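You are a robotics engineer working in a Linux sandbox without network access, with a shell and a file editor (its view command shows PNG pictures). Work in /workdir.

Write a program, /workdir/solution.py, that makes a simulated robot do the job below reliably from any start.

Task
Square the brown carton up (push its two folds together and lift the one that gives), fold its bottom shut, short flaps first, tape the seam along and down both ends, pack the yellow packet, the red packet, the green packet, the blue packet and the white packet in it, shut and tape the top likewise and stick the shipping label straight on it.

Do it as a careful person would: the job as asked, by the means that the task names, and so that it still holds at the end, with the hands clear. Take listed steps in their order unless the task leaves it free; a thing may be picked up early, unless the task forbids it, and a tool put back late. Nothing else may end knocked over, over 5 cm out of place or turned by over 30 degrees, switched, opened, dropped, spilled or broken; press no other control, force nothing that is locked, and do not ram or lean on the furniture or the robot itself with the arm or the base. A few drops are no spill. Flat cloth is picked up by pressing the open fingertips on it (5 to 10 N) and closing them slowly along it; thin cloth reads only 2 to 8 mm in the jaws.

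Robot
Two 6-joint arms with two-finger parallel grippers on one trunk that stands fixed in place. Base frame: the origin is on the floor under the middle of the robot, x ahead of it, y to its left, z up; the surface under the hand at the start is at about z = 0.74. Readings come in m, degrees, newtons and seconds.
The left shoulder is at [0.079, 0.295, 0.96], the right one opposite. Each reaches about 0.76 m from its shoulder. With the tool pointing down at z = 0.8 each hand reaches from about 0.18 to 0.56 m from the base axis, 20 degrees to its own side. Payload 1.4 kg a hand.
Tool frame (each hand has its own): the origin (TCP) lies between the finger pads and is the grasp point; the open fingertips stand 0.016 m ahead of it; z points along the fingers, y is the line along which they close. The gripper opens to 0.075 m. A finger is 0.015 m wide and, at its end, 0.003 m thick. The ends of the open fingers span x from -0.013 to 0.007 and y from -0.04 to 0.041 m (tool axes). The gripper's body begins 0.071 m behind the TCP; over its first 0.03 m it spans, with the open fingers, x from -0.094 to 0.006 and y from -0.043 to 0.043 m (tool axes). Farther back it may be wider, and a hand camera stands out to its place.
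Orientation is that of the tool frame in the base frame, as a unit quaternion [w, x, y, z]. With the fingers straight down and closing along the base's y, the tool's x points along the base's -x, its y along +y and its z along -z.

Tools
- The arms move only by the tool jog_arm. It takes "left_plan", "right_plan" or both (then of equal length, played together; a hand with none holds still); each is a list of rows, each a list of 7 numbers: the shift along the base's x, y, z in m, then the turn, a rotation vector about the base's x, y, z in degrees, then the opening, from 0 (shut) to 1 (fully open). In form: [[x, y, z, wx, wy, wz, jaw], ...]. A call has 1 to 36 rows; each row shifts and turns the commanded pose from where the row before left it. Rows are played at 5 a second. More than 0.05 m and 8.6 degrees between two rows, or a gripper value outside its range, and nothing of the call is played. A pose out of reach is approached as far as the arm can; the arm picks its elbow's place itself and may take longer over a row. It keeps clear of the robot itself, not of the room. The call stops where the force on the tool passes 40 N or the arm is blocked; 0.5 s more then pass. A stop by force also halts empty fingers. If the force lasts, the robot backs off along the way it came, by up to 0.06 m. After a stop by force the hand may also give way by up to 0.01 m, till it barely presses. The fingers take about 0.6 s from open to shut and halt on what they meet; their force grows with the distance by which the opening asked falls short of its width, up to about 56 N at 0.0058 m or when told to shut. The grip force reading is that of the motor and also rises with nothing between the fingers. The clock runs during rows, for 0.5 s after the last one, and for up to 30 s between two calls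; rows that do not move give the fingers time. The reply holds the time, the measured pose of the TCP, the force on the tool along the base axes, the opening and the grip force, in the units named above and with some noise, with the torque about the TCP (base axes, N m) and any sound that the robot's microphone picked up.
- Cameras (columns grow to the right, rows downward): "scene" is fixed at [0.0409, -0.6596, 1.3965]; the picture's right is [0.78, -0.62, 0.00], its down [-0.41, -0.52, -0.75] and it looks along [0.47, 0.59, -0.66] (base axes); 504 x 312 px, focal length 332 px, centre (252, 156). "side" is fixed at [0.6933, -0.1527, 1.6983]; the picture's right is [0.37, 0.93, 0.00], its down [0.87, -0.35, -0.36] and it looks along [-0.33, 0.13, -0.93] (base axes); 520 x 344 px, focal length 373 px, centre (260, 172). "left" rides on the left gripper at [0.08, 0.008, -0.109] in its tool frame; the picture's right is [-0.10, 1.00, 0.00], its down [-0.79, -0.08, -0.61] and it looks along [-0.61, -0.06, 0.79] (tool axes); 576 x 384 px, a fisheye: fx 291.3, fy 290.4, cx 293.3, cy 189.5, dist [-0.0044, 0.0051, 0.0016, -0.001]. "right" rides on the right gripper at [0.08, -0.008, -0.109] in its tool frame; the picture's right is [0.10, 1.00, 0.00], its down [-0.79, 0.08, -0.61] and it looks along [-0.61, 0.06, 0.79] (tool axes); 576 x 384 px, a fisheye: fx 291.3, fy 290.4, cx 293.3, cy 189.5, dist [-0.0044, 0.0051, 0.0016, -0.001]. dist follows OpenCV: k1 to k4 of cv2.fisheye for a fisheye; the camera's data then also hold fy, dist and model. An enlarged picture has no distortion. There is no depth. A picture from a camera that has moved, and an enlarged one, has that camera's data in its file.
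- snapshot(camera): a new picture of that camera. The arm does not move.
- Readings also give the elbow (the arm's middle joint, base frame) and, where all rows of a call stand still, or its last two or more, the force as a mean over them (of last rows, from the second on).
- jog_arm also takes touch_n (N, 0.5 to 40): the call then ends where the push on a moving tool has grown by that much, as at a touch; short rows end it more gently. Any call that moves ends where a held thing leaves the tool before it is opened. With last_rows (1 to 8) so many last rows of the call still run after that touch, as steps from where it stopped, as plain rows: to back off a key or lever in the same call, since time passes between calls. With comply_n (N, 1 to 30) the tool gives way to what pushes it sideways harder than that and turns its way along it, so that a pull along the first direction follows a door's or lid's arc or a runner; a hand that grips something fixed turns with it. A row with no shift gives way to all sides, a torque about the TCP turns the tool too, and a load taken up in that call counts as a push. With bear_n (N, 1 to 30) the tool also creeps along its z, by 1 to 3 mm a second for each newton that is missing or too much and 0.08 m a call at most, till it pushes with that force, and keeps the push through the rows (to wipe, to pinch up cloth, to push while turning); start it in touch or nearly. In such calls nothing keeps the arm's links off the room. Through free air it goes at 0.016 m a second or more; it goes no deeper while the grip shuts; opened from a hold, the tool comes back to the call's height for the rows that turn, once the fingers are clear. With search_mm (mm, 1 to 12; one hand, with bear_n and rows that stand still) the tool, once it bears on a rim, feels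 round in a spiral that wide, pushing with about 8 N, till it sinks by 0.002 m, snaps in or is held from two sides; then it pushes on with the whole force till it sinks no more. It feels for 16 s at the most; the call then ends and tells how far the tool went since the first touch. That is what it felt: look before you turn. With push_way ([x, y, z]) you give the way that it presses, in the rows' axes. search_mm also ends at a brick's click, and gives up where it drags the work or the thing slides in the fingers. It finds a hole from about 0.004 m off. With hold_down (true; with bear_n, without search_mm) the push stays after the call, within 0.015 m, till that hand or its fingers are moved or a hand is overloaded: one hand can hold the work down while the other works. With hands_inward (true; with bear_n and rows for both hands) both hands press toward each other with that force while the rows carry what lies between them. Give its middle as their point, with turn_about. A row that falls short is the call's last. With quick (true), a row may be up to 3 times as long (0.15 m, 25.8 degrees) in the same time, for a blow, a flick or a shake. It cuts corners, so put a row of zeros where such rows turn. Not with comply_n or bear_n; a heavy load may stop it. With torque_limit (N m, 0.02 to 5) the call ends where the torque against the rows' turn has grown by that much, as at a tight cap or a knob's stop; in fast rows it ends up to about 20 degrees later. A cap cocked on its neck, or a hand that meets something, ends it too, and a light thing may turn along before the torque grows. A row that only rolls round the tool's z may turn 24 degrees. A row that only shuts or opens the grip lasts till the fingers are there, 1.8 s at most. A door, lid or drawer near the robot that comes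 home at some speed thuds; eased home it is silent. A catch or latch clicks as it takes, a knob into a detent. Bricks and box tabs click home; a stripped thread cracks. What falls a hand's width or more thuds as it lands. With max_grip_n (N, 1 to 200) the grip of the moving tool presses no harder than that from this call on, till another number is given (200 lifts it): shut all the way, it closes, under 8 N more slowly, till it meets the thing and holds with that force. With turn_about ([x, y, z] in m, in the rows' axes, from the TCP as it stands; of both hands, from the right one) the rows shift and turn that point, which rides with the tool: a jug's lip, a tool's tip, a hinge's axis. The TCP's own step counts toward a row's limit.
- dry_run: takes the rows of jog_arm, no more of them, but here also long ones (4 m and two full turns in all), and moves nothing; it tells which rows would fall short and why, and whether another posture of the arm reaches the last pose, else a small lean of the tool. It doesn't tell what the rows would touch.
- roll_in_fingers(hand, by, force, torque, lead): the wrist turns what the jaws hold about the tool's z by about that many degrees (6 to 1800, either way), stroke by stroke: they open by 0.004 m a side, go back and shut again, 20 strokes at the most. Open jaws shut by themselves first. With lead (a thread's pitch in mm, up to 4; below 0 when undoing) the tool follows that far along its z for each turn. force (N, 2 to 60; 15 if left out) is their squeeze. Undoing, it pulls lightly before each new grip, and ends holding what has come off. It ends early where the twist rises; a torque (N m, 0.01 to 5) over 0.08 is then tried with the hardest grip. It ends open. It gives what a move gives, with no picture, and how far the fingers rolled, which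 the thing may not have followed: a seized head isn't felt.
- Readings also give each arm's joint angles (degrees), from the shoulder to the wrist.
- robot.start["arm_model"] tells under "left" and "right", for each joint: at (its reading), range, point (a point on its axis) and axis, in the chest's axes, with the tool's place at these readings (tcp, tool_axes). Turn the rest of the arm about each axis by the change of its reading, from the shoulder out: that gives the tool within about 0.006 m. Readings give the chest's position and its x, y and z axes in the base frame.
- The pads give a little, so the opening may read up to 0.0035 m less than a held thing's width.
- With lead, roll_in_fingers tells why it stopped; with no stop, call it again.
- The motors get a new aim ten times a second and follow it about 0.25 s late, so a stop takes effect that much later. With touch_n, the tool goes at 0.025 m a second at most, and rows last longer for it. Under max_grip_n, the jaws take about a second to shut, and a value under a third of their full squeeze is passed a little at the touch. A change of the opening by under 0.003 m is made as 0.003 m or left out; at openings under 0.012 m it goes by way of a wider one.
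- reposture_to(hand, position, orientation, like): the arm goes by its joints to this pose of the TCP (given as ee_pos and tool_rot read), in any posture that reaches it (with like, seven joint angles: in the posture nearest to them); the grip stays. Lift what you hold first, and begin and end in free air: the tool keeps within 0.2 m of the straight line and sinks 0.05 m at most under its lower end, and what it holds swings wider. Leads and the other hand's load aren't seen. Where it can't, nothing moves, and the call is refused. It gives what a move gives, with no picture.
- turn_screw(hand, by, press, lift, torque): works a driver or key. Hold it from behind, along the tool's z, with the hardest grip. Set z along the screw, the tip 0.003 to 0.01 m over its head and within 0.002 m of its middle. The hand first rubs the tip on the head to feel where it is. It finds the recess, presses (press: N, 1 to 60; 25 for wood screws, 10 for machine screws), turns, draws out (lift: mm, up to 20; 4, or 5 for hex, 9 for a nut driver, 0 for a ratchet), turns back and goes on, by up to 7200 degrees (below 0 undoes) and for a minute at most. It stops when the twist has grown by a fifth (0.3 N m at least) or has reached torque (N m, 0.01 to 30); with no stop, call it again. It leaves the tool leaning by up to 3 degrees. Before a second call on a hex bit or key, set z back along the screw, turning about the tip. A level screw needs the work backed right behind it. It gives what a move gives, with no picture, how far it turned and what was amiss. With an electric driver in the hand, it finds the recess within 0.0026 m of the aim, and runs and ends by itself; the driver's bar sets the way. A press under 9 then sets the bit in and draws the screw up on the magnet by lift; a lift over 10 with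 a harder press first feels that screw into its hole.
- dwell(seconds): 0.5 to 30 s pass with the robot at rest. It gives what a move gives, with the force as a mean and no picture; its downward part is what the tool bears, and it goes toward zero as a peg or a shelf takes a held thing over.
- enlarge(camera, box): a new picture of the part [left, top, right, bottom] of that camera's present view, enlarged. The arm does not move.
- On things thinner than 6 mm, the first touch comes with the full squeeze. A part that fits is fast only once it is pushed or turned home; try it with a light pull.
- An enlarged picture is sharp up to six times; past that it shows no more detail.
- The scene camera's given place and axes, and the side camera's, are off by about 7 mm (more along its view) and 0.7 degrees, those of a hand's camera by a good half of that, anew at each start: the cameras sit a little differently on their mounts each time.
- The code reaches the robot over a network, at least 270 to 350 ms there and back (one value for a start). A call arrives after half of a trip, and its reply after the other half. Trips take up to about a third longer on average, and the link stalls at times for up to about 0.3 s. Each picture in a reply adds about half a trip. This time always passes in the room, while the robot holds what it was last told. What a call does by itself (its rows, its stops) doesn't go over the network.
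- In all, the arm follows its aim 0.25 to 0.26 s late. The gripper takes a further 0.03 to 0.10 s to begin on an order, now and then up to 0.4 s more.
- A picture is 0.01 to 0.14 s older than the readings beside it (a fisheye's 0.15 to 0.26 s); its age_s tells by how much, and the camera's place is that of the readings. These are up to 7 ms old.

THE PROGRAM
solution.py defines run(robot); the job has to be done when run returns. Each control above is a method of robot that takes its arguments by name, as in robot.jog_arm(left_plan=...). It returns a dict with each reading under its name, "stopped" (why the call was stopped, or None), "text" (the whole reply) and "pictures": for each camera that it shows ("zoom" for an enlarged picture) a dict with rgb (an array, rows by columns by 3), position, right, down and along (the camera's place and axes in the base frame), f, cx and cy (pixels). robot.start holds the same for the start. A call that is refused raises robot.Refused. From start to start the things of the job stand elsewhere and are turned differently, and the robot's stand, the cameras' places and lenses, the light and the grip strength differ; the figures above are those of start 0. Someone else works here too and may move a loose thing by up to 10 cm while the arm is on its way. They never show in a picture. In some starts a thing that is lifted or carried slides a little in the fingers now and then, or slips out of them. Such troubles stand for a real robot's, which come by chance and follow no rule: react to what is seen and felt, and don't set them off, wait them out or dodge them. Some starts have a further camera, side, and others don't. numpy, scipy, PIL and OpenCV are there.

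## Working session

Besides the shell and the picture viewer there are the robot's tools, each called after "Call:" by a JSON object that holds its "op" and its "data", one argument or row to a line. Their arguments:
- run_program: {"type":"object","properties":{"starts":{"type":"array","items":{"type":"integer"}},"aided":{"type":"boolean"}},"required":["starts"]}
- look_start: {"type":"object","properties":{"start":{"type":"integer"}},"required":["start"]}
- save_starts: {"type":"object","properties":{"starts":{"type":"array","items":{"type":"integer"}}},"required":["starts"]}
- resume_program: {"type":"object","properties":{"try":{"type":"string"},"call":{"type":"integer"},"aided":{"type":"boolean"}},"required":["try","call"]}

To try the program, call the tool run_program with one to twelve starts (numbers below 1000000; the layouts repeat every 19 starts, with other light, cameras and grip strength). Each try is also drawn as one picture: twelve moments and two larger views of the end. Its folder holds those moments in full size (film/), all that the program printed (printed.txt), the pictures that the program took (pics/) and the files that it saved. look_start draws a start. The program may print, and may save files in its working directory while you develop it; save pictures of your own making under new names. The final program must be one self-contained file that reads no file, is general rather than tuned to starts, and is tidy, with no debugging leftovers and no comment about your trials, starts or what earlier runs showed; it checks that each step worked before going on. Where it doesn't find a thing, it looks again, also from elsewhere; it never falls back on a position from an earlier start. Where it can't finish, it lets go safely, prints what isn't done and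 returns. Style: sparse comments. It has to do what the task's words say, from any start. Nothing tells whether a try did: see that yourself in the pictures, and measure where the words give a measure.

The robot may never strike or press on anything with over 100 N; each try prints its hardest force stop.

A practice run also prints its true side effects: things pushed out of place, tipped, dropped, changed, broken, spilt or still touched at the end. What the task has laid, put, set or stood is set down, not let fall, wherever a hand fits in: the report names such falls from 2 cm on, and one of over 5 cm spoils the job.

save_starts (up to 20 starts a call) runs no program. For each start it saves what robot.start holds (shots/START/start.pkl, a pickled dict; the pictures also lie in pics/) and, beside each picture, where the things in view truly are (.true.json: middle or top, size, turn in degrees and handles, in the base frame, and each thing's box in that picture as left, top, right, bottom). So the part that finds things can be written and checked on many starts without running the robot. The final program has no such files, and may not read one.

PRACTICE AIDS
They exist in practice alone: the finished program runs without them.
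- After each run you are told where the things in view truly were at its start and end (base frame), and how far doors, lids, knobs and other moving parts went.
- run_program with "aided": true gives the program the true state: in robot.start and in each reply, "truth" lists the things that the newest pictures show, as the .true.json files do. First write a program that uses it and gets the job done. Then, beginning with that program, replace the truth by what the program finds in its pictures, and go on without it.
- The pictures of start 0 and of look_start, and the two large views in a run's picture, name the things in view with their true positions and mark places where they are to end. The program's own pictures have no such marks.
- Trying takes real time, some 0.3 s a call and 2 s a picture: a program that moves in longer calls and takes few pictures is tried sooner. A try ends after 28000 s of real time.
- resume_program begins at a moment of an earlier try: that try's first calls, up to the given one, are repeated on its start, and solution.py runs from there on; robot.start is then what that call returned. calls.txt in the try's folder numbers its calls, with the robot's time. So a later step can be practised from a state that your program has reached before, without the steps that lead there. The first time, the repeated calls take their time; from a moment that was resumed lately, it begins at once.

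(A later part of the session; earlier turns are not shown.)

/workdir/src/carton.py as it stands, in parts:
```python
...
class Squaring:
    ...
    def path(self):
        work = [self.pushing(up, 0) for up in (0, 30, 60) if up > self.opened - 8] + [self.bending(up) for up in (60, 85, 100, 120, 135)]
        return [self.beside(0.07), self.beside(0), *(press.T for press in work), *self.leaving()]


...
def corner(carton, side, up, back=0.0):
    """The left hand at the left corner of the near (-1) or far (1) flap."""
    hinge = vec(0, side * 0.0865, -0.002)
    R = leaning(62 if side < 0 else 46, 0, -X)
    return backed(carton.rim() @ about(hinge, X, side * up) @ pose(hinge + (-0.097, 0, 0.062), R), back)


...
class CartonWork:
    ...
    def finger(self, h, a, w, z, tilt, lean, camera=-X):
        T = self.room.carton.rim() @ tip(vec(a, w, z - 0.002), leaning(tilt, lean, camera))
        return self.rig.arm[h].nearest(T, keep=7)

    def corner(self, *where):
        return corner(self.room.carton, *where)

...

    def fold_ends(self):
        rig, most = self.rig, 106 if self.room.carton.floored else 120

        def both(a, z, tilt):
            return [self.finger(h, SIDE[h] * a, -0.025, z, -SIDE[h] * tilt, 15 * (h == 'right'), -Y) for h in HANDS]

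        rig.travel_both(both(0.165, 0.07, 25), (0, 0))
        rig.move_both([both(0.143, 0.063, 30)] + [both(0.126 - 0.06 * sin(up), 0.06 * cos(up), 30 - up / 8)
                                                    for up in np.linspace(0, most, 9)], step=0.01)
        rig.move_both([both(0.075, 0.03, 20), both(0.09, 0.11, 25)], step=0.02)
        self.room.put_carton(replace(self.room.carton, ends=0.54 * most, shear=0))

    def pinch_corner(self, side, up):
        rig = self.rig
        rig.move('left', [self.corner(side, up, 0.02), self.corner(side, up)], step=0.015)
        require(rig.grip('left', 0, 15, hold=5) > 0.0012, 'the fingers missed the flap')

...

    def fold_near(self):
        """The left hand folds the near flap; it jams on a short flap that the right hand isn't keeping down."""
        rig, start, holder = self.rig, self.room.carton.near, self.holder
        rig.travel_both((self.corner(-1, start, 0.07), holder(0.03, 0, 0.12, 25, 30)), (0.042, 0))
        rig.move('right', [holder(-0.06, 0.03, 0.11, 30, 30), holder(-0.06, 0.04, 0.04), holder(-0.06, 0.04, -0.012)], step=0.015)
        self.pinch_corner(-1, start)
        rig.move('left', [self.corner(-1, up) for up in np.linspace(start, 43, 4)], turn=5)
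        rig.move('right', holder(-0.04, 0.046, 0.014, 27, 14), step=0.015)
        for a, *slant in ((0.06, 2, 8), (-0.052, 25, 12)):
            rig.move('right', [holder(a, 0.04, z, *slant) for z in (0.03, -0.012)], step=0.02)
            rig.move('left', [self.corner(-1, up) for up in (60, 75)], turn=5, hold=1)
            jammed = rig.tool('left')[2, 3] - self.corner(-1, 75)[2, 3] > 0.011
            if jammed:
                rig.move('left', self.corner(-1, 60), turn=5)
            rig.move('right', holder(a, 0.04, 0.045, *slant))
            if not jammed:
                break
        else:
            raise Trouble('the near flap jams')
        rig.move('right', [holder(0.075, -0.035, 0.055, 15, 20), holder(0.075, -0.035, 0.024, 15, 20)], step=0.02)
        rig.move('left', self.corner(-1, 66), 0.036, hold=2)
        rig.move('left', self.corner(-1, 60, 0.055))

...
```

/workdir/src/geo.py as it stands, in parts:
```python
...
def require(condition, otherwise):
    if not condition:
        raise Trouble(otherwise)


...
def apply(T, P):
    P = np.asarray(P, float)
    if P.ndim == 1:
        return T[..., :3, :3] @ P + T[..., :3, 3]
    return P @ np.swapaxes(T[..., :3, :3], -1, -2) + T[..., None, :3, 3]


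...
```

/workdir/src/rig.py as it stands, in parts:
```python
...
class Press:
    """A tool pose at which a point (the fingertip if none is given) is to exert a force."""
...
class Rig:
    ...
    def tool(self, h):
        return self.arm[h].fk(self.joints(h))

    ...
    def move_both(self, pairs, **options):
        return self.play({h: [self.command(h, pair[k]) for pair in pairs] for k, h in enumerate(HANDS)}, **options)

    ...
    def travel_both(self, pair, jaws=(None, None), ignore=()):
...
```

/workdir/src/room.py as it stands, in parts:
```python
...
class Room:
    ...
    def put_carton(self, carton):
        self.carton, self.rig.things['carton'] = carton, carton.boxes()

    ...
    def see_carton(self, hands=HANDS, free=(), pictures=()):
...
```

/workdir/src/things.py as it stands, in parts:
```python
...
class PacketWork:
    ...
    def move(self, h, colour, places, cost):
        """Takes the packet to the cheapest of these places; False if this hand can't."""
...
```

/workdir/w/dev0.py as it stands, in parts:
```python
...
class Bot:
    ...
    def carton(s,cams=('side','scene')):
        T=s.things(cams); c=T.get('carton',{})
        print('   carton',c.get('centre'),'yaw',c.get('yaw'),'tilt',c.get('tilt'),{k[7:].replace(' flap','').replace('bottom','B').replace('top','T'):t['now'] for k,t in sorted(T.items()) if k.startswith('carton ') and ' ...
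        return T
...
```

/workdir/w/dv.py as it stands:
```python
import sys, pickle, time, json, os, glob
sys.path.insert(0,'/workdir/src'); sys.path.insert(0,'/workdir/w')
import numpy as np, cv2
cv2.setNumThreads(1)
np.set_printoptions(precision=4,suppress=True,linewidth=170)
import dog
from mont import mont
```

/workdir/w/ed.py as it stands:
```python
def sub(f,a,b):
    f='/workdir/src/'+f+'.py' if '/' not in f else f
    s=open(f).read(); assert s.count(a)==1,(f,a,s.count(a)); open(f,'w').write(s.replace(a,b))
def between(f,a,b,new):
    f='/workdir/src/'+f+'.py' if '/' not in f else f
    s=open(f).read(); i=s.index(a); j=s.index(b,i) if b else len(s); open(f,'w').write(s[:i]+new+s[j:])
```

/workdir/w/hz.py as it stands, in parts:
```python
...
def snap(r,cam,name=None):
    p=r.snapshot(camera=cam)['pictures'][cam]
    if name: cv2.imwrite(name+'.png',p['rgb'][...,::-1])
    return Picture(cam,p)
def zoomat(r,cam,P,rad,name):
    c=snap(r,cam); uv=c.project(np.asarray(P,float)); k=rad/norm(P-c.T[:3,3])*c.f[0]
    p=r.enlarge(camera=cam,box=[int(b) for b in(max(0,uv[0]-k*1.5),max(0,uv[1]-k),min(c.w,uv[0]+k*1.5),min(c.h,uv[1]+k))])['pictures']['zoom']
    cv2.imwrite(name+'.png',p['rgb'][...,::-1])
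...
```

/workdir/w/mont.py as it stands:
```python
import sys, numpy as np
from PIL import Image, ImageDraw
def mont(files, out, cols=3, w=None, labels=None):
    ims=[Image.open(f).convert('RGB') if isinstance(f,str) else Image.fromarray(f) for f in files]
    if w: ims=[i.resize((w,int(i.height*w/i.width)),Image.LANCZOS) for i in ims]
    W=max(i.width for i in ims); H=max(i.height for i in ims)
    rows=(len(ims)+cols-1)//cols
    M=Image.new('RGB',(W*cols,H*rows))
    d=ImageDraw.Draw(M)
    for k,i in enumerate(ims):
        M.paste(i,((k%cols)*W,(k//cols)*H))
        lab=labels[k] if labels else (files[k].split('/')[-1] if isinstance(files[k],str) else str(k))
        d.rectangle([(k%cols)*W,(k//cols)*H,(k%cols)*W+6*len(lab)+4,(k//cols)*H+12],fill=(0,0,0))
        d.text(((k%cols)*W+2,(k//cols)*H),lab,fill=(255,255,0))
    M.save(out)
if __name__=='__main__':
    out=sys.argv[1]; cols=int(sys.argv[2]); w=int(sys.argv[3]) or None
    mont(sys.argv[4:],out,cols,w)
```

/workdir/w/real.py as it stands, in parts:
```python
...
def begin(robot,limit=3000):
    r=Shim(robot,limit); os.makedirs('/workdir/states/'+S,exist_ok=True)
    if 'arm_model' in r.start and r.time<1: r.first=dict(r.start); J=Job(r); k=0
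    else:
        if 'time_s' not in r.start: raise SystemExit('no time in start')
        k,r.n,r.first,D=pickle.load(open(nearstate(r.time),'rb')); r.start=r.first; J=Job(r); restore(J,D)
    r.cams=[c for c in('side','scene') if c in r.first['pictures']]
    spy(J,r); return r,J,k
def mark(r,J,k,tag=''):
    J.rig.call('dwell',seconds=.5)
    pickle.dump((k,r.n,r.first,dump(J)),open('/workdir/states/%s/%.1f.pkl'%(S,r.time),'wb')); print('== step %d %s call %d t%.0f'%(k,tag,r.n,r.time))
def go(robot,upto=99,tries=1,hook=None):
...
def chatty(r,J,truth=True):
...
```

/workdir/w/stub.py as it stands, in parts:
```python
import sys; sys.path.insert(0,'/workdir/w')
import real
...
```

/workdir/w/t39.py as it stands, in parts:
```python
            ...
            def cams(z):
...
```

```bash
cd /workdir; cat src/things.py; sed -n 1,45p src/arm.py
```

```text
from carton import *

# ---------------------------------------------------------------- packets

SLOTS = {  # along and across the carton, roll; the pitch of the tool and where it holds the packet
    'yellow': (0.06, 0.031, 12, 20, 0.024), 'red': (0.06, -0.031, -7, 20, 0.024),
    'green': (-0.042, 0.031, 12, -3, -0.024), 'blue': (-0.042, -0.031, -5, -3, -0.024), 'white': (0.005, 0, 0, 2, 0)}
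FLOOR = TABLE + 0.007


def hover(T, d=0.08):
    return shifted(T, d * unit(Z - T[..., :3, 2]))


def approach(T):
    return np.stack([T, hover(T, 0.03)], -3)


def packet_grasp(size, flip=0, pitch=0, along=0.0, deep=0.009, side=0, twist=0):
    return placed(0, 0, 0, flip + twist) @ pose((along, 0, size[2] / 2 - deep), tool(-Z - X * tan(pitch) - Y * tan(side), X))


def packet_load(size, grasp):
    radius = size.min() / 2
    middles = grid(*[np.linspace(radius - s / 2, s / 2 - radius, math.ceil(s / radius) - 1) for s in size])
    return Load(np.pad(apply(inv(grasp), middles), ((0, 0), (0, 1)), constant_values=radius), 0.8, inv(grasp)[:3, 3])


class PacketWork:
    def __init__(self, rig, room):
        self.rig, self.room = rig, room
        self.held = None

    def grasps(self, h, colour):
        """Ways in which this hand can take the packet, the best first: (as it is approached, as it is then held)."""
        size = self.room.size[colour]
        ways = grid((0, 180), (0, 15, -15, 30, -30, 42, 54), (0,), (0.009, 0.002), (0, 12, -12), (0, 12, -12))
        G = np.array([packet_grasp(size, *way) for way in ways])
        ease = self.rig.ease(h, approach(self.room.where[colour] @ G), 0.07, [colour], floor=TABLE)
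        cost = np.abs(ways) @ (0, 0.08, 0, -700, 0.4, 0.4) - np.minimum(ease, 10)
        return [(G[k], packet_grasp(size, *ways[k, :4])) for k in np.argsort(cost) if ease[k] > 1.5]

    def free_places(self, colour, region, z=TABLE):
        """Poses on the table at which the packet keeps clear of everything."""
        room, size = self.room, self.room.size[colour]
        x, y, yaw = grid(np.arange(room.edge + 0.04, 0.62, 0.025), np.arange(-0.3, room.wood + 0.06, 0.025), range(0, 360, 20)).T
        places = placed(x, y, z + size[2] / 2, yaw)[region(x, y)]
        rim = apply(places, traced(rectangle(-0.5, 0.5, -0.5, 0.5, 0), 3) * size)
        boxes = self.rig.boxes([colour] + ['carton'] * (z > TABLE))
        clear = np.min([box.distance(rim).min(-1) for box in boxes], 0)
        return places[(clear > 0.022) & (rim[..., 0].min(-1) > room.edge + 0.005)]

    def pick(self, h, colour, grasp, held):
        rig, room = self.rig, self.room
        before = room.where[colour]
        rig.park(OTHER[h])
        rig.travel(h, hover(before @ grasp), STROKE, hold=1)
        if not room.check(h, colour):
            require(shift_between(before, room.where[colour]) < 0.02, f'the {colour} packet has moved')
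            rig.travel(h, hover(before @ grasp))
        now = room.where[colour]
        G = now @ placed(0, 0, 0, 180 * (now[:3, 0] @ before[:3, 0] < 0)) @ grasp
        rig.move(h, [hover(G, 0.035), G], step=0.015, hold=1)
        width = rig.grip(h, 0, 13, hold=6)
        if abs(width - room.size[colour][1]) > 0.006:
            room.missing.add(colour)
            raise Trouble(f'the {colour} packet is not in the fingers')
        self.held, rig.load[h] = (h, colour, held), packet_load(room.size[colour], held)
        del rig.things[colour]
        rig.move(h, rig.arm[h].nearest(hover(G, 0.05), keep=2), step=0.02)

    def set_down(self, place):
        rig, (h, colour, held) = self.rig, self.held
        D = shifted(place @ held, Z * 0.001)
        rig.travel(h, hover(D, 0.05))
        rig.move(h, [hover(D, 0.025), D], step=0.012, hold=1)
        rig.grip(h, 0.072)
        self.held, rig.load[h] = None, Load()
        self.room.put(colour, place)
        rig.move(h, rig.arm[h].nearest(hover(D, 0.06), keep=2))

    def free_hand(self):
        """Sets down the packet that is held, or notes that it has been lost."""
        rig, (h, colour, held) = self.rig, self.held
        place = rig.tool(h) @ inv(held)
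        if abs(rig.opening(h) - self.room.size[colour][1]) < 0.008:
            places = self.free_places(colour, lambda x, y: y > -0.1)
            free = self.best_place(h, colour, held, places, norm(places[:, :2, 3] - place[:2, 3]))
            if free is not None:
                self.set_down(free)
        else:
            self.held, rig.load[h] = None, Load()
            self.room.lose(colour, place[:3, 3])

    def best_place(self, h, colour, held, places, cost):
        ease = self.rig.ease(h, approach(places @ held), 0.072, [colour], floor=TABLE) if len(places) else np.zeros(0)
        return places[np.argmin(np.where(ease > 5, cost - 0.003 * np.minimum(ease, 15), 9))] if (ease > 5).any() else None

    def move(self, h, colour, places, cost):
        """Takes the packet to the cheapest of these places; False if this hand can't."""
        for grasp, held in self.grasps(h, colour)[:12]:
            place = self.best_place(h, colour, held, places, cost)
            if place is not None:
                self.pick(h, colour, grasp, held)
                self.set_down(place)
                return True
        return False

    def clear_away(self, in_the_way):
        """Moves packets to the left, out of the way and into the left hand's reach."""
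        room = self.room
        for _ in range(12):
            stray = [c for c in COLOURS if in_the_way(room.where[c], room.size[c]) or not self.grasps('left', c)]
            if not stray:
                return
            for colour in stray:
                places = self.free_places(colour, lambda x, y: y > -0.05)
                places = places[~in_the_way(places, room.size[colour] + 0.02)]
                if self.move('left', colour, places, norm(places[:, :2, 3] - room.where[colour][:2, 3]) - 0.5 * places[:, 1, 3]):
                    break
                if room.where[colour][0, 3] > room.carton.x + 0.1:
                    flat = room.carton.at(TABLE)
                    places = self.free_places(colour, lambda x, y: (np.abs(apply(inv(flat), np.c_[x, y, 0 * x])[:, :2])
                                                                    < (0.15, 0.08)).all(1), TABLE + 0.012)
                    if self.move('right', colour, places, norm(places[:, :2, 3] - (0.3, 0.1))):
                        break
            else:
                raise Trouble(f'the {stray[0]} packet cannot be moved')

    def slot(self, colour):
        """Where the packet goes in the carton, and how the right hand has to hold it for that."""
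        (a, w, roll, pitch, along), size = SLOTS[colour], self.room.size[colour]
        below = max(self.room.size[c][2] for c in COLOURS[:4]) if colour == 'white' else 0
        z = FLOOR + below + (size[2] + size[1] * abs(sin(roll))) / 2
        return self.room.carton.at(z) @ pose((a, w, 0), rot(X, roll) @ rot(Z, 180)), (pitch, along * size[0] / PACKET[0], 0.008)

    def pack(self, colour):
        rig, room = self.rig, self.room
        style = self.slot(colour)[1]

        def handy(places):
            G = np.array([packet_grasp(room.size[colour], flip, *style) for flip in (0, 180)])
            return G, rig.ease('right', approach(places[..., None, :, :] @ G), 0.07, [colour], floor=TABLE)

        if handy(room.where[colour])[1].max() < 2.5:
            places = self.free_places(colour, lambda x, y: y < 0.2)
            ease = handy(places)[1].max(-1)
            places, ease = places[ease > 7], ease[ease > 7]
            if not self.move('left', colour, places, 0.3 * norm(places[:, :2, 3] - room.where[colour][:2, 3]) - 0.005 * np.minimum(ease, 20)):
                self.make_room(colour)
        G, ease = handy(room.where[colour])
        self.pick('right', colour, G[ease.argmax()], G[ease.argmax()])
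        place = self.slot(colour)[0]
        D = place @ packet_grasp(room.size[colour], 0, *style)
        entry = shifted(D, -room.carton.at(0)[:3, 1] * SLOTS[colour][1] / 2)
        way = [rig.arm['right'].nearest(shifted(entry, Z * (z - entry[2, 3])), 0 * Z, 6) for z in (0.975, 0.91, max(0.85, D[2, 3] + 0.05))]
        way += [shifted(D, Z * 0.035)]
        rig.travel('right', way[0])
        rig.move('right', way[1:], step=0.02)
        rig.move('right', shifted(D, Z * 0.002), step=0.01, hold=1)
        require(abs(rig.opening('right') - room.size[colour][1]) < 0.008, f'the {colour} packet has slipped')
        rig.grip('right', room.size[colour][1] + 0.008)
        self.held, rig.load['right'] = None, Load()
        room.where[colour] = place
        rig.move('right', way[::-1], step=0.025)

    def make_room(self, colour):
        """Moves the packet that lies nearest to where the hands meet to the far left."""
        room = self.room
        others = sorted((c for c in COLOURS if c != colour and c in self.rig.things), key=lambda c: norm(room.where[c][:2, 3] - (0.33, 0.03)))
        for other in others:
            places = self.free_places(other, lambda x, y: (y > 0.18) | (x > 0.5))
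            if self.move('left', other, places, norm(places[:, :2, 3] - room.where[other][:2, 3])):
                break
        raise Trouble(f'there was no place to hand the {colour} packet over')


# ---------------------------------------------------------------- tape

def gun_grasp(tilt, along, height, camera):
    return pose((along, -0.017, height), tool(vec(sin(tilt), 0, -cos(tilt)), camera))


TURNING, TAPING = gun_grasp(30, -0.052, -0.004, -X), gun_grasp(10, -0.042, -0.007, X)
GUN_GRASPS = (TURNING, TAPING, gun_grasp(45, -0.052, -0.004, -X), gun_grasp(30, -0.045, -0.005, X))
STROKES = {  # the roller along the seam and above the rim, the gun's lean, the forces on the end wall and on the top
    'ready': [(0.18, 0.03, -3)],
    'right end': [(0.165, -0.052, -3), (0.14, -0.052, -3), *[(0.136, z, -3, 6.5) for z in (-0.052, -0.052, -0.01, -0.01)],
                  (0.137, -0.01, -3), (0.139, 0.016, -3)],
    'right half': [(0.118, 0.018, -2), (0.116, 0.013, 0, 0, 7), (0.116, 0.013, 0, 0, 7), (-0.01, 0.013, 0, 1, 7)],
    'left half': [*[(-0.01 - 0.1 * s, 0.013, 48 * s, 1, 7) for s in np.linspace(0, 1, 13)], (-0.125, 0.012, 48, 1, 3), (-0.142, 0.008, 48)],
    'left end': [(-0.146, -0.008, 48), (-0.146, -0.008, 48), *[(-0.136, z, 48, -5.5) for z in (-0.01, -0.01, -0.052, -0.052)]],
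    'cut': [(-0.136, -0.052, lean, -5) for lean in (42, 36, 30, 24, 24)] + [(-0.15, -0.05, 30), (-0.17, -0.04, 30)],
    'away': [(-0.17, 0.04, 30), (-0.05, 0.06, 15), (0.1, 0.06, 0)]}
GUN_BALLS = np.array([(*p, 0.03) for p in [*circle(ROLL, 0.028, 6), (0.115, -0.03, 0), (0.128, -0.04, 0), (-0.085, -0.017, 0), (-0.13, -0.017, 0)]])


def gun_load(grasp):
    return Load(carried(inv(grasp), GUN_BALLS), 4.7, apply(inv(grasp), 0.02 * X))


class TapeWork:
    def __init__(self, rig, room):
        self.rig, self.room = rig, room
        self.home = self.rest = self.grasp = None

    def take(self, grasp):
        rig, room = self.rig, self.room
        before = room.where['gun']
        rig.travel('right', shifted(before @ grasp, Z * 0.1), 0.055, hold=1)
        if not room.check('right', 'gun'):
            require(self.reach(room.where['gun'], grasp) > 1, 'the tape gun has moved')
            rig.travel('right', shifted(room.where['gun'] @ grasp, Z * 0.08), 0.055)
        G = room.where['gun'] @ grasp
        rig.move('right', shifted(G, Z * 0.045), 0.055)
        rig.move('right', G, step=0.01, hold=1)
        width = rig.grip('right', 0, 200, hold=4)
        require(0.015 < width < 0.03, 'the tape gun is not in the fingers')
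        self.home = room.where['gun'] if self.home is None else self.home
        self.grasp, rig.load['right'] = grasp, gun_load(grasp)
        del rig.things['gun']
        rig.move('right', shifted(G, Z * 0.025), step=0.01)

    def put(self, T):
        rig, G = self.rig, T @ self.grasp
        if norm((G - rig.tool('right'))[:3, 3]) > 0.13:
            rig.travel('right', shifted(G, Z * 0.06))
        rig.move('right', shifted(G, Z * 0.025), step=0.015, turn=5)
        rig.move('right', G, step=0.008, hold=1)
        self.grasp, rig.load['right'] = None, Load()
        rig.move('right', G, hold=1)
        rig.grip('right', 0.055)
        self.room.put('gun', T)
        rig.move('right', rig.arm['right'].nearest(shifted(G, Z * 0.09), keep=2))

    def free_hand(self):
        """Lays the gun down, or notes that it has been lost."""
        rig = self.rig
        if 0.015 < rig.opening('right') < 0.03:
            self.put(self.rest)
        else:
            self.room.lose('gun', (rig.tool('right') @ inv(self.grasp))[:3, 3])
            self.grasp, rig.load['right'] = None, Load()

    def reach(self, T, grasp):
        return self.rig.ease('right', [shifted(T @ grasp, Z * up) for up in (0, 0.06)], 0.055, ['gun'])

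    def bring(self, target):
        """Lays the gun at the target, in several goes if the wrist can't turn so far in one."""
        for _ in range(4):
            gun = self.room.where['gun']
            if norm((gun - target)[:2, 3]) < 0.012 and angle(gun, target) < 6:
                return
            ways = [(grasp, blend(gun, target, s)) for s in (1, 0.7, 0.4) for grasp in GUN_GRASPS]
            grasp, T = first_that_fits(ways, lambda way: min(self.reach(gun, way[0]), self.reach(way[1], way[0])), 4, 'move the tape gun')
            self.take(grasp)
            self.put(T)
        raise Trouble('the tape gun cannot be brought to its place')

    def turn_ready(self, keep_off):
        """Turns the gun on the table so that it can be taken for taping, and clear of these spheres."""
        rig, room, gun = self.rig, self.room, self.room.where['gun']
        steps = grid((0, 0.03, -0.03, 0.06, -0.06, 0.1, -0.1), (0, -0.015, -0.03, -0.045, 0.03, 0.06, -0.09), range(-20, 90, 5))
        steps = steps[np.argsort(np.abs(steps) @ (600, 1000, 1))]
        places = [shifted(about(apply(gun, ROLL), Z, turn) @ gun, (dx, dy, 0)) for dx, dy, turn in steps]

        def ease(T):
            roll = apply(T, ROLL)
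            if roll[1] < room.right_edge + 0.04 or roll[0] < room.edge + 0.08 or self.reach(T, TAPING) < 1:
                return -1
            return min(self.reach(T, TURNING), self.reach(T, TAPING), 1000 * box_gap(keep_off, room.parts('gun', T)) + 2,
                       1000 * box_gap(carried(T, GUN_BALLS), rig.boxes(['gun'])) + 10)

        self.rest = first_that_fits(places, ease, 9, 'lay the tape gun ready')
        self.bring(self.rest)

    def turn_back(self):
        self.bring(self.home)

    def sight(self):
        """Allows for how the gun has slid in the fingers."""
        gun, pivot = self.rig.tool('right') @ inv(self.grasp), self.grasp[:3, 3]

        def slid(v):
            return about(pivot, Y, v[0]) @ pose(X * v[1])

        v, quality = fit([self.room.eyes.take('right', False)], lambda v: moved(HUB_SHAPE, gun @ slid(v)), (0, 0), (3, 0.006))
        require(quality > GOOD, 'the tape gun is not in the fingers as it should be')
        self.grasp = inv(slid(v)) @ self.grasp
        require(angle(self.grasp, TAPING) < 12, 'the tape gun has slid in the fingers')

    def roller(self, carton, a, z, lean, push=0, press=0, aside=0):
        """The gun with its roller's middle at a, z; push is toward the carton's left end."""
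        R, rim = rot(-Y, lean) @ np.column_stack([-Z, X, -Y]), carton.rim()
        G = rim @ pose(vec(a, aside - 0.001 * push, z) - R @ ROLLER, R)
        return Press(G @ (TAPING if self.grasp is None else self.grasp), rim[:3, :3] @ vec(-push, 0, -press), apply(G, ROLLER))

    def steady(self, carton, z=0.0, force=0):
        T = carton.rim() @ tip(vec(-0.036, 0.065, z), tool(-Z + level(-70) * tan(27), level(-70)))
        return Press(T, -Z * force)

    def ease(self, carton):
        path = [self.roller(carton, *row) for row in sum(STROKES.values(), [])[::2]]
        return min(self.rig.ease('right', path, 0.022, ['carton', 'gun', *COLOURS], gun_load(TAPING).balls),
                   self.rig.ease('left', [self.steady(carton)], 0, ['carton']))

    def stroke(self, name, aside=0, step=0.008):
        """Plays a stroke and gives what was heard."""
        self.rig.heard.clear()
        self.rig.move('right', [self.roller(self.room.carton, *row, aside=aside) for row in STROKES[name]], step=step, turn=4)
        return ' '.join(self.rig.heard)

    def tape(self):
        """Up the right end, along the seam and down the left end. The tape is heard to rip off the roll as it is laid."""
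        rig, room, carton = self.rig, self.room, self.room.carton
        self.take(TAPING)
        rig.travel('right', self.roller(carton, *STROKES['ready'][0]).T, hold=1)
        for aside in (0, -0.009, 0.009):
            self.sight()
            if self.stroke('right end', aside).count('rip') > 1:
                break
            self.stroke('ready')
        else:
            raise Trouble('the tape does not take on the right end')
        require('rip' in self.stroke('right half', aside), 'the tape does not take on the seam')
        rig.move('left', backed(rig.tool('left'), 0.04))
        rig.travel('left', self.steady(carton, 0.035).T, 0)
        rig.move('left', [self.steady(carton), self.steady(carton, 0, 10)], step=0.012, turn=3)
        self.sight()
        self.stroke('left half', aside)
        tail, cut = self.stroke('left end', aside), self.stroke('cut', aside)
        self.stroke('away', step=0.02)
        rig.move('left', [self.steady(carton), backed(self.steady(carton).T, 0.05)], step=0.02)
        self.put(self.rest)
        require('rip' in tail and 'snap' in cut, 'the tape does not take on the left end')
        room.see_carton()
        require(room.on_top('tape', carton.rim()[2, 3], 0.004) > 0.9, 'the tape does not cover the seam')


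# ---------------------------------------------------------------- label

def label_grasp(y, z, pitch, twist, side):
    return pose((0, y, z), rot(X, -pitch) @ rot(Z, twist) @ tool(Y, side * X))


class LabelWork:
    def __init__(self, rig, room):
        self.rig, self.room = rig, room

    def laid(self, across):
        return self.room.carton.rim() @ placed(0, across, 0, -90)

    def laying(self, across, twist, side):
        return [self.laid(across) @ label_grasp(y, z, 25, twist, side) for y, z in
                ((-0.041, 0.09), (-0.044, 0.045), (-0.048, 0.02), (-0.083, 0.024), (-0.13, 0.07))]

    def peeling(self, pitch, twist, side):
        return [self.room.where['label'] @ label_grasp(y, z, pitch, twist, side) for y, z in
                ((-0.11, 0.01), (-0.082, 0), (-0.052, 0), (-0.056, 0.015), (-0.06, 0.04), (-0.06, 0.09))]

    def dab(self, across, points, force=7):
        rig = self.rig
        for y, x in points:
            T = rig.arm['right'].nearest(tip(apply(self.laid(across), (x, y, 0)), self.room.carton.rim()[:3, :3] @ leaning(-15)), keep=8)
            if norm((rig.tool('right') - T)[:3, 3]) > 0.1:
                rig.travel('right', shifted(T, Z * 0.04), 0)
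            rig.move('right', [shifted(rig.tool('right'), Z * 0.015), shifted(T, Z * 0.015)], step=0.02)
            rig.move('right', [T, Press(T, -Z * force)], step=0.008, hold=1)

    def stick(self):
        rig, room = self.rig, self.room
        rig.park('right')
        if not room.again('label', room.look(['left'] * 2, room.parts('label', room.where['label'])[1].corners(), ignore=['label'])):
            room.hunt('label')

        def ease(way):
            pitch, twist, side, across = way
            return min(rig.ease('left', self.peeling(pitch, twist, side), 0.024, ['label'], floor=TABLE),
                       rig.ease('left', self.laying(across, twist, side), 0.014, ['carton']))

        ways = [(pitch, twist, side, across) for twist in (0, 15, -15, 30, -30) for pitch in (14, 20, 26)
                for side in (-1, 1) for across in (-0.044, 0.044)]
        pitch, twist, side, across = first_that_fits(ways, ease, 8, 'take the label')
        peeling, laying = self.peeling(pitch, twist, side), self.laying(across, twist, side)
        rig.travel('left', peeling[0], 0.026)
        rig.move('left', peeling[1:3], step=0.008, hold=1)
        rig.grip('left', 0, 20, hold=6)
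        rig.move('left', peeling[3:], step=0.008)
        rig.load['left'] = Load(carried(inv(label_grasp(-0.052, 0, 0, twist, side)),
                                        np.array([(x, y, z, 0.02) for x in (-0.02, 0.02) for y, z in ((0, -0.008), (0.035, -0.022))])))
        rig.travel('left', laying[0])
        rig.load['left'] = Load()
        rig.move('left', laying[1:3], step=0.008, hold=1)
        self.dab(across, [(0.04, 0), (0, 0)])
        rig.grip('left', 0.014, hold=4)
        rig.move('left', laying[3], step=0.005, hold=1)
        rig.move('left', laying[4], step=0.02)
        rig.park('left')
        self.dab(across, [(-0.04, 0), (-0.044, 0.026), (0, 0.026), (0.044, 0.026), (0.044, -0.026), (0, -0.026), (-0.044, -0.026)])
        rig.move('right', shifted(rig.tool('right'), Z * 0.04))
from geo import *

# ---------------------------------------------------------------- kinematics

UPPER, FORE, RISE, WRIST = 0.264, 0.245, 0.06, 0.074
TCP_FROM_WRIST = vec(0.044, 0, 0.1664)
STIFFNESS = vec(1.8, 4, 4, 0.33, 0.19, 0.2)
SAG = vec(0, 0.9, 0, 1.8, 4, 0)
PLAY = vec(0, 0, 0, 0.18, 0, 0)
STROKE = 0.075
FINGERTIP = vec(0, 0, 0.016)
DOWN = tool(-Z, -X)
SHELF = Box(pose((0, 0, 0.465)), (0.33, 0.876, 0.8))

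HULL_BALLS = np.array([
    [0, 0, 0.008, 0.008], [-0.008, 0, -0.01, 0.016], [-0.02, 0, -0.035, 0.03],
    [-0.02, 0.025, -0.07, 0.03], [-0.02, -0.025, -0.07, 0.03], [-0.07, 0.025, -0.07, 0.028],
    [-0.07, -0.025, -0.07, 0.028], [-0.044, 0, -0.11, 0.033], [-0.044, 0, -0.145, 0.036],
    [0.02, 0, -0.12, 0.01], [0.05, 0, -0.12, 0.01], [0.085, 0, -0.12, 0.017]])
FINGER_BALLS = np.array([[x, r, z, r] for z, r, xs in (
    (0.013, 0.0025, (0.004, -0.005)), (0.002, 0.0035, (0.003, -0.015)), (-0.011, 0.0045, (0.002, -0.012, -0.027)),
    (-0.026, 0.007, (-0.001, -0.02, -0.039)), (-0.043, 0.0095, (-0.003, -0.03, -0.057)),
    (-0.061, 0.011, (-0.005, -0.032, -0.058, -0.083))) for x in xs])
PLATE_BALLS = np.array([[x, y, -0.08, 0.012] for x in (-0.005, -0.044, -0.083) for y in (-0.032, 0, 0.032)])
LEANS = np.array([np.eye(3)] + [rot(axis, a) for a in (2, 4, 6, 9, 12, 15, 19, 24, 30, 37, 45, 55)
                                for axis in grid(*[(-1, 0, 1)] * 3) if axis.any()])


def hand_balls(opening):
    finger = FINGER_BALLS + (0, opening / 2, 0, 0)
    return np.vstack([finger, finger * (1, -1, 1, 1), PLATE_BALLS, HULL_BALLS[7:]])


def carried(T, balls):
    p = apply(T, balls[:, :3])
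    return np.concatenate([p, np.broadcast_to(balls[:, 3:], p.shape[:-1] + (1,))], -1)


def gap(A, B):
    d = norm(A[..., :, None, :3] - B[..., None, :, :3])
    return (d - A[..., :, None, 3] - B[..., None, :, 3]).min((-1, -2))


def box_gap(balls, boxes):
    out = np.ones(balls.shape[:-2])
```

```bash
cd /workdir; cat w/hz.py | head -70; cat > solution.py <<'E'
import sys; sys.path.insert(0,'/workdir/w')
import real
from real import *
def run(robot):
    r,J,k=real.begin(robot); real.chatty(r,J,2); rig=J.rig; C=J.carton
    rim=J.room.carton.rim()
    def both(a,z,tilt): return [C.finger(h,SIDE[h]*a,-0.025,z,-SIDE[h]*tilt,15*(h=='right'),-Y) for h in HANDS]
    def loc(): print('      ',[ (1000*apply(inv(rim)@rig.tool(h),FINGERTIP)).round() for h in HANDS])
    rig.travel_both(both(0.165,0.07,25),(0,0))
    rig.move_both([both(0.143,0.063,30)]+[both(0.126-0.06*sin(up),0.06*cos(up),30-up/8) for up in np.linspace(0,70,5)],step=0.01); loc()
    for up in (85,95,105,115,125):
        rig.move_both([both(0.126-0.056*sin(up),0.056*cos(up),30-up/8)],step=0.008); loc()
        if up in(105,125):
            zoomat(r,r.cams[0],rim[:3,3],'z%d'%up,160); snap(r,'left','l%d'%up); snap(r,'right','r%d'%up)
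    rig.move_both([both(0.075,0.03,20),both(0.09,0.11,25)],step=0.02)
    J.room.put_carton(replace(J.room.carton,ends=60,shear=0))
    J.room.see_carton(HANDS,['ends'])
    real.mark(r,J,14,'ends')
E
```

```text
from dv import *
from sight import *
class Shim:
    """robot with watchdog, call counter and the newest truth"""
    def __init__(s,robot,limit):
        sys.stdout=open('log.txt','w',buffering=1); dog.start(limit,200)
        s._r=robot; s.Refused=robot.Refused; s.start=dict(robot.start); s.n=0; s.truth={}; s.time=s.start.get('time_s',0); s.note(s.start)
    def note(s,r):
        s.time=r.get('time_s',s.time)
        for t in r.get('truth') or []: s.truth[t['name']]=dict(t,at=s.time)
    def __getattr__(s,n):
        a=getattr(s._r,n)
        def f(**kw):
            dog.pet(); r=a(**kw); dog.pet(); s.n+=1; s.note(r)
            if n not in('snapshot','enlarge'):
                extra=[l[:200] for l in r['text'].split('\n') if l and l.replace('rip','').strip(', ')!='heard:' and not l.startswith(('stops so far','stopped in','left_','right_','time_s','chest','left joints allow','right joints allow'))]
                if extra: print('   >> %.0fs'%s.time,extra)
            return r
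        return f
OFF0={'left':vec(-.2,.3,-.3,.9,.1,-.2),'right':vec(-.6,.2,0,.4,-1.2,2.8)}
def rig0(robot,limit=900):
    r=Shim(robot,limit); S=pickle.load(open('/workdir/shots/0/start.pkl','rb'))
    if 'left_ee_pos' not in r.start: r.start=r.dwell(seconds=.5)
    r.start.setdefault('arm_model',S['arm_model']); r.start.setdefault('chest position',S['chest position'])
    rig=Rig(r)
    for h in HANDS: rig.correct(h,OFF0[h],0*X)
    return r,rig
def show(rig,h,tag=''):
    T=rig.tool(h); e=(rig.read(h)-rig.sent[h])[:3,3]*1000
    print('  %s t%.0f %s p%s e%s er%.1f F%s o%.4f g%.0f q%s'%(tag,rig.reply['time_s'],h[0],T[:3,3].round(3),e.round(),angle(rig.read(h),rig.sent[h]),rig.force(h),rig.opening(h),rig.reply[h+'_finger_force'],rig.joints(h).round().astype(int)))
def snap(r,cam,name=None):
    p=r.snapshot(camera=cam)['pictures'][cam]
    if name: cv2.imwrite(name+'.png',p['rgb'][...,::-1])
    return Picture(cam,p)
def zoomat(r,cam,P,rad,name):
    c=snap(r,cam); uv=c.project(np.asarray(P,float)); k=rad/norm(P-c.T[:3,3])*c.f[0]
    p=r.enlarge(camera=cam,box=[int(b) for b in(max(0,uv[0]-k*1.5),max(0,uv[1]-k),min(c.w,uv[0]+k*1.5),min(c.h,uv[1]+k))])['pictures']['zoom']
    cv2.imwrite(name+'.png',p['rgb'][...,::-1])
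def tell(r,word,cams=('side','scene')):
    for c in cams: snap(r,c)
    for k,t in r.truth.items():
        if any(w in k for w in word.split('|')) and t['at']>r.time-3: print('    ',{a:b for a,b in t.items() if a not in('box','at')})
```

```bash
cd /workdir; sed -i "s/zoomat(r,r.cams\[0\],rim\[:3,3\],'z%d'%up,160)/zoomat(r,r.cams[0],rim[:3,3],.12,'z%d'%up)/" solution.py
```

```text
(no output)
```

Call:
{"op": "resume_program", "data": {
  "try": "092_start5",
  "call": 403,
  "aided": true
}}

```text
start 5: the program ran to its end; ended at 1041 s after 33 calls; force stops 0; side effects: white packet was let fall 4 cm into its place; picture: runs/093_start5/film.png
truly, at the start (base frame, m): brown carton middle [0.415, -0.193, 0.742], turned -93.0 degrees; yellow packet middle [0.315, 0.009, 0.757], turned 111.0 degrees; brown carton inside top [0.371, -0.191, 0.828], turned -93.0 degrees; red packet middle [0.354, 0.14, 0.757], turned 165.0 degrees; green packet middle [0.471, 0.009, 0.757], turned 63.0 degrees; blue packet middle [0.453, 0.129, 0.757], turned -85.0 degrees; white packet middle [0.639, -0.169, 0.757], turned -111.0 degrees; shipping label middle [0.706, 0.071, 0.815], turned -119.0 degrees; brown carton left bottom flap middle [0.327, -0.153, 0.749], turned to 0.0 degrees (shut 90.0, open 0.0); brown carton front bottom flap middle [0.321, -0.188, 0.742], turned to 0.0 degrees (shut 90.0, open 0.0); brown carton left wall middle [0.417, -0.158, 0.749], turned to 2.0 degrees (shut 90.0, open 0.0); brown carton back bottom flap middle [0.312, -0.357, 0.752], turned to 0.0 degrees (shut 90.0, open 0.0); brown carton left top flap middle [0.507, -0.163, 0.749], turned to 0.0 degrees (shut 90.0, open 0.0); brown carton back wall middle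 [0.405, -0.363, 0.752], turned to 178.0 degrees (shut 90.0, open 0.0); brown carton front top flap middle [0.509, -0.199, 0.742], turned to 0.0 degrees (shut 90.0, open 0.0); brown carton back top flap middle [0.499, -0.368, 0.752], turned to 0.0 degrees (shut 90.0, open 0.0)
truly, at the end (base frame, m): brown carton middle [0.496, -0.109, 0.792], turned -41.0 degrees; yellow packet middle [0.518, -0.193, 0.764], turned -40.0 degrees; brown carton inside top [0.439, -0.174, 0.748], turned -41.0 degrees; red packet middle [0.473, -0.239, 0.764], turned 141.0 degrees; green packet middle [0.435, -0.129, 0.764], turned -39.0 degrees; blue packet middle [0.396, -0.181, 0.764], turned 141.0 degrees; white packet middle [0.311, 0.134, 0.757], turned -38.0 degrees; shipping label middle [0.706, 0.071, 0.815], turned -119.0 degrees; brown carton left top flap middle [0.379, -0.12, 0.86], turned to 61.7 degrees (shut 90.0, open 0.0); brown carton back top flap middle [0.387, -0.243, 0.886], turned to 0.5 degrees (shut 90.0, open 0.0); brown carton front top flap middle [0.496, -0.109, 0.886], turned to 1.0 degrees (shut 90.0, open 0.0); brown carton right top flap middle [0.502, -0.231, 0.854], turned to 69.6 degrees (shut 90.0, open 0.0); brown carton right wall middle [0.533, -0.256, 0.792], turned to 87.9 degrees (shut 90.0, open 0.0); brown carton left wall middle [0.349, -0.096, 0.792], turned to 87.9 degrees (shut 90.0, open 0.0); brown carton back wall middle [0.387, -0.244, 0.792], turned to 92.1 degrees (shut 90.0, open 0.0); brown carton right bottom flap middle [0.5, -0.229, 0.745], turned to 89.8 degrees (shut 90.0, open 0.0)
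truly, parts that move: brown carton left bottom flap turns from 90 (shut) to 0 (open) degrees: 0 at the start, 0 to 112 on the way, 89.8 at the end; brown carton front bottom flap turns from 90 (shut) to 0 (open) degrees: 0 at the start, 0 to 90.3 on the way, 90.1 at the end; brown carton left wall turns from 90 (shut) to 0 (open) degrees: 2 at the start, 2 to 135 on the way, 87.9 at the end; brown carton back bottom flap turns from 90 (shut) to 0 (open) degrees: 0 at the start, -8.2 to 90.3 on the way, 90.1 at the end; brown carton left top flap turns from 90 (shut) to 0 (open) degrees: 0 at the start, 0 to 107.4 on the way, 61.7 at the end; brown carton back wall turns from 90 (shut) to 0 (open) degrees: 178 at the start, 45 to 178 on the way, 92.1 at the end; brown carton front top flap turns from 90 (shut) to 0 (open) degrees: 0 at the start, -8.1 to 5.1 on the way, 1 at the end; brown carton back top flap turns from 90 (shut) to 0 (open) degrees: 0 at the start, -2.9 to 3.9 on the way, 0.5 at the end
```

```bash
cd /workdir; ./lc; cd $(./last); python3 /workdir/w/mont.py m.png 3 560 z105.png l105.png r105.png z125.png l125.png r125.png; cp m.png /workdir/m.png
```

```text
state /workdir/states/5/985.4.pkl 992.7
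 #405 r[ 0.555 -0.312 0.914] e[ 3 -6 0] 2° F[-11 3 -4] 
 #407 l[ 0.303 -0.089 0.916] e[-1 -2 2] 1° F[-3 6 -2] 
 #409 l[ 0.375 -0.15 0.868] e[-1 0 4] 0° F[-7 8 2] r[ 0.491 -0.249 0.867] e[10 -6 2] 3° F[-6 -2 3] lT=60 rT=56 
 [array([-70., -25., 22.]), array([ 82., -22., 21.])]
 #411 l[ 0.379 -0.153 0.856] e[ 3 -3 7] 1° F[-5 5 4] r[ 0.485 -0.245 0.85 ] e[ 4 -2 1] 2° F[10 -1 4] lT=73 rT=79
 [array([-65., -25., 10.]), array([ 75., -23., 4.])]
 #413 l[ 0.38 -0.155 0.847] e[ 4 -4 8] 2° F[-6 7 4] r[ 0.484 -0.244 0.84 ] e[ 3 -1 1] 1° F[11 -1 4] lT=82 rT=92
 [array([-63., -26., 1.]), array([ 73., -23., -6.])]
 #415 l[ 0.38 -0.155 0.838] e[ 6 -6 8] 3° F[-5 6 4] r[ 0.485 -0.244 0.832] e[ 3 -1 2] 1° F[8 0 4] lT=91 rT=103
 [array([-63., -26., -8.]), array([ 75., -23., -14.])]
 #421 l[ 0.379 -0.155 0.829] e[ 7 -7 9] 3° F[-2 3 4] r[ 0.485 -0.245 0.824] e[1 1 3] 2° F[6 1 5] lT=99 rT=112 
 [array([-64., -26., -17.]), array([ 75., -24., -22.])]
 #423 l[ 0.377 -0.154 0.822] e[ 9 -10 10] 3° F[-1 0 5] r[ 0.485 -0.247 0.816] e[-3 2 4] 2° F[1 0 5] lT=107 rT=120 
 [array([-66., -27., -24.]), array([ 76., -26., -30.])]
 #429 l[ 0.361 -0.141 0.954] e[ 1 -4 0] 1° F[ 6 -7 2] r[ 0.495 -0.262 0.95 ] e[ 0 -6 -4] 1° F[ 7 -1 1] lT=62 rT=70 
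 #431 l[ 0.371 -0.111 0.998] e[2 0 1] 1° F[-8 8 -5] lT=62 rT=70 
 #434 r[ 0.484 -0.363 0.962] e[ 3 -4 3] 1° F[0 1 2] lT=62 rT=70 
 #435 fit True q0.68 (0.442 -0.178 -41 sh0 SF e64 n0 f0) err[ 1 -1 1] dyaw-0.1 lT=62 rT=70
== step 14 ends call 436 t1041
```

View /workdir/m.png

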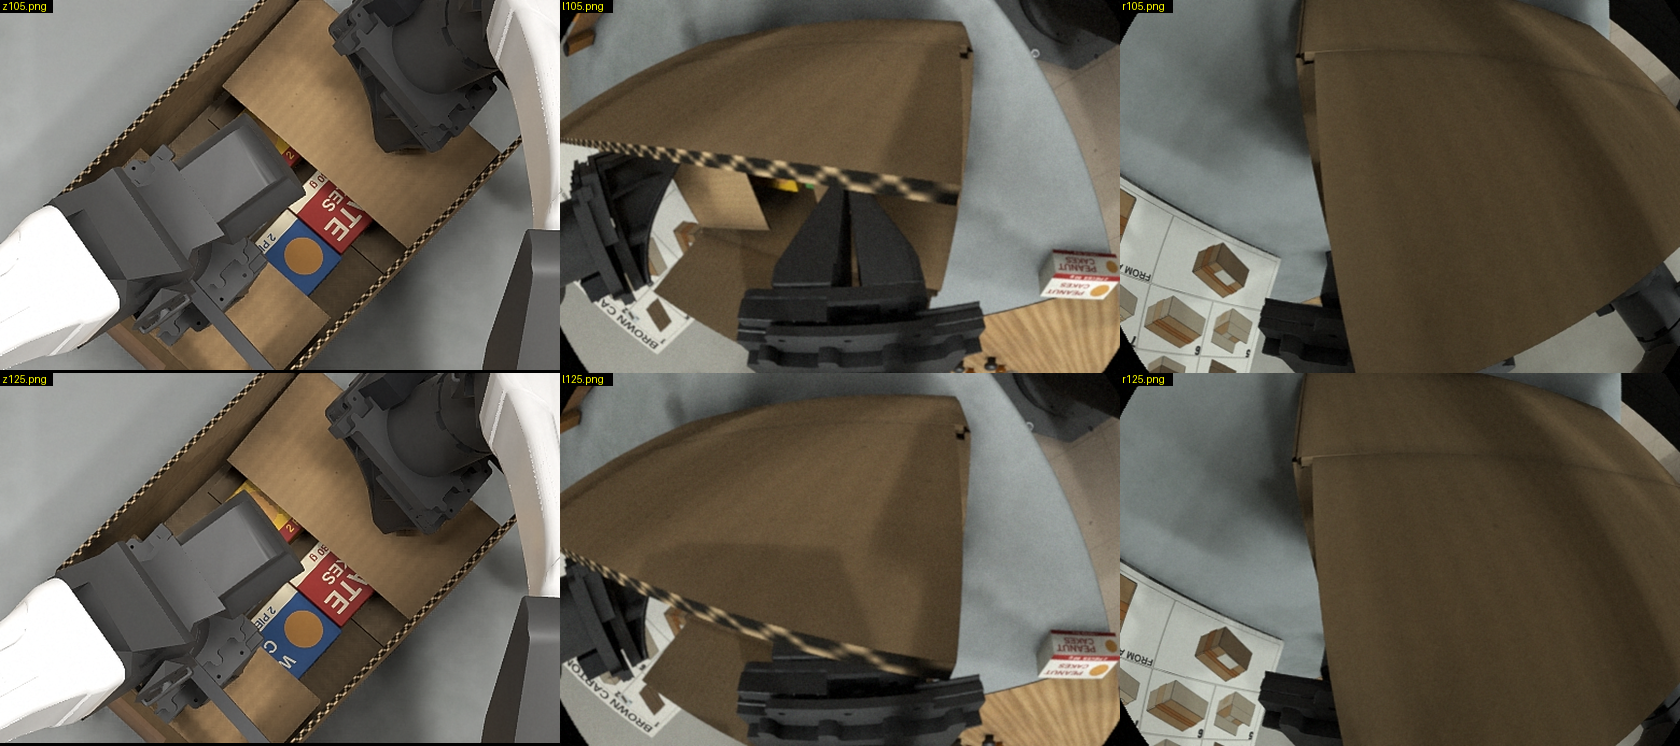

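```bash
cd /workdir/w; cat ed.py
python3 - <<'E'
from ed import *
between('carton',"    def fold_ends(self):","    def pinch_corner(",'''    def fold_ends(self):
        rig, rim = self.rig, self.room.carton.rim()[:3, :3]

        def both(a, z, tilt):
            return [self.finger(h, SIDE[h] * a, -0.025, z, -SIDE[h] * tilt, 15 * (h == 'right'), -Y) for h in HANDS]

        def bending(up):
            return [Press(T, rim @ vec(-SIDE[h] * cos(up), 0, -sin(up)) * up / 28)
                    for h, T in zip(HANDS, both(0.126 - 0.056 * sin(up), 0.056 * cos(up), 30 - up / 8))]

        rig.travel_both(both(0.165, 0.07, 25), (0, 0))
        rig.move_both([both(0.143, 0.063, 30), *map(bending, np.linspace(0, 118, 9))], step=0.01)
        rig.move_both([both(0.075, 0.03, 20), both(0.09, 0.11, 25)], step=0.02)
        self.room.put_carton(replace(self.room.carton, ends=65, shear=0))

''')
between('carton',"    def fold_near(self):","        rig.move('right', holder(-0.04, 0.046",'''    def folds_to(self, *ups):
        """Takes the near flap along; False if it jams."""
        self.rig.move('left', [self.corner(-1, up) for up in ups], turn=5, hold=1)
        return self.rig.tool('left')[2, 3] - self.corner(-1, ups[-1])[2, 3] < 0.011

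    def fold_near(self):
        """The left hand folds the near flap; it jams on a short flap that the right hand isn't keeping down."""
        rig, start, holder = self.rig, self.room.carton.near, self.holder
        rig.travel_both((self.corner(-1, start, 0.07), holder(0.03, 0, 0.12, 25, 30)), (0.042, 0))
        rig.move('right', [holder(-0.07, 0.03, 0.11, 30, 30), holder(-0.07, 0.04, 0.04), holder(-0.062, 0.04, 0.015),
                           holder(-0.06, 0.04, -0.012)], step=0.015)
        self.pinch_corner(-1, start)
        require(self.folds_to(*np.linspace(start, 43, 4)), 'the near flap jams')
''')
sub('carton','''            rig.move('left', [self.corner(-1, up) for up in (60, 75)], turn=5, hold=1)
            jammed = rig.tool('left')[2, 3] - self.corner(-1, 75)[2, 3] > 0.011
''','''            jammed = not self.folds_to(60, 75)
''')
E
cat > ../solution.py <<'E'
import sys; sys.path.insert(0,'/workdir/w')
import real
from real import *
def hook(r,J):
    real.chatty(r,J,2)
def run(robot):
    r,J=real.go(robot,17,tries=1,hook=hook)
E
```

```text
def sub(f,a,b):
    f='/workdir/src/'+f+'.py' if '/' not in f else f
    s=open(f).read(); assert s.count(a)==1,(f,a,s.count(a)); open(f,'w').write(s.replace(a,b))
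def between(f,a,b,new):
    f='/workdir/src/'+f+'.py' if '/' not in f else f
    s=open(f).read(); i=s.index(a); j=s.index(b,i) if b else len(s); open(f,'w').write(s[:i]+new+s[j:])
```

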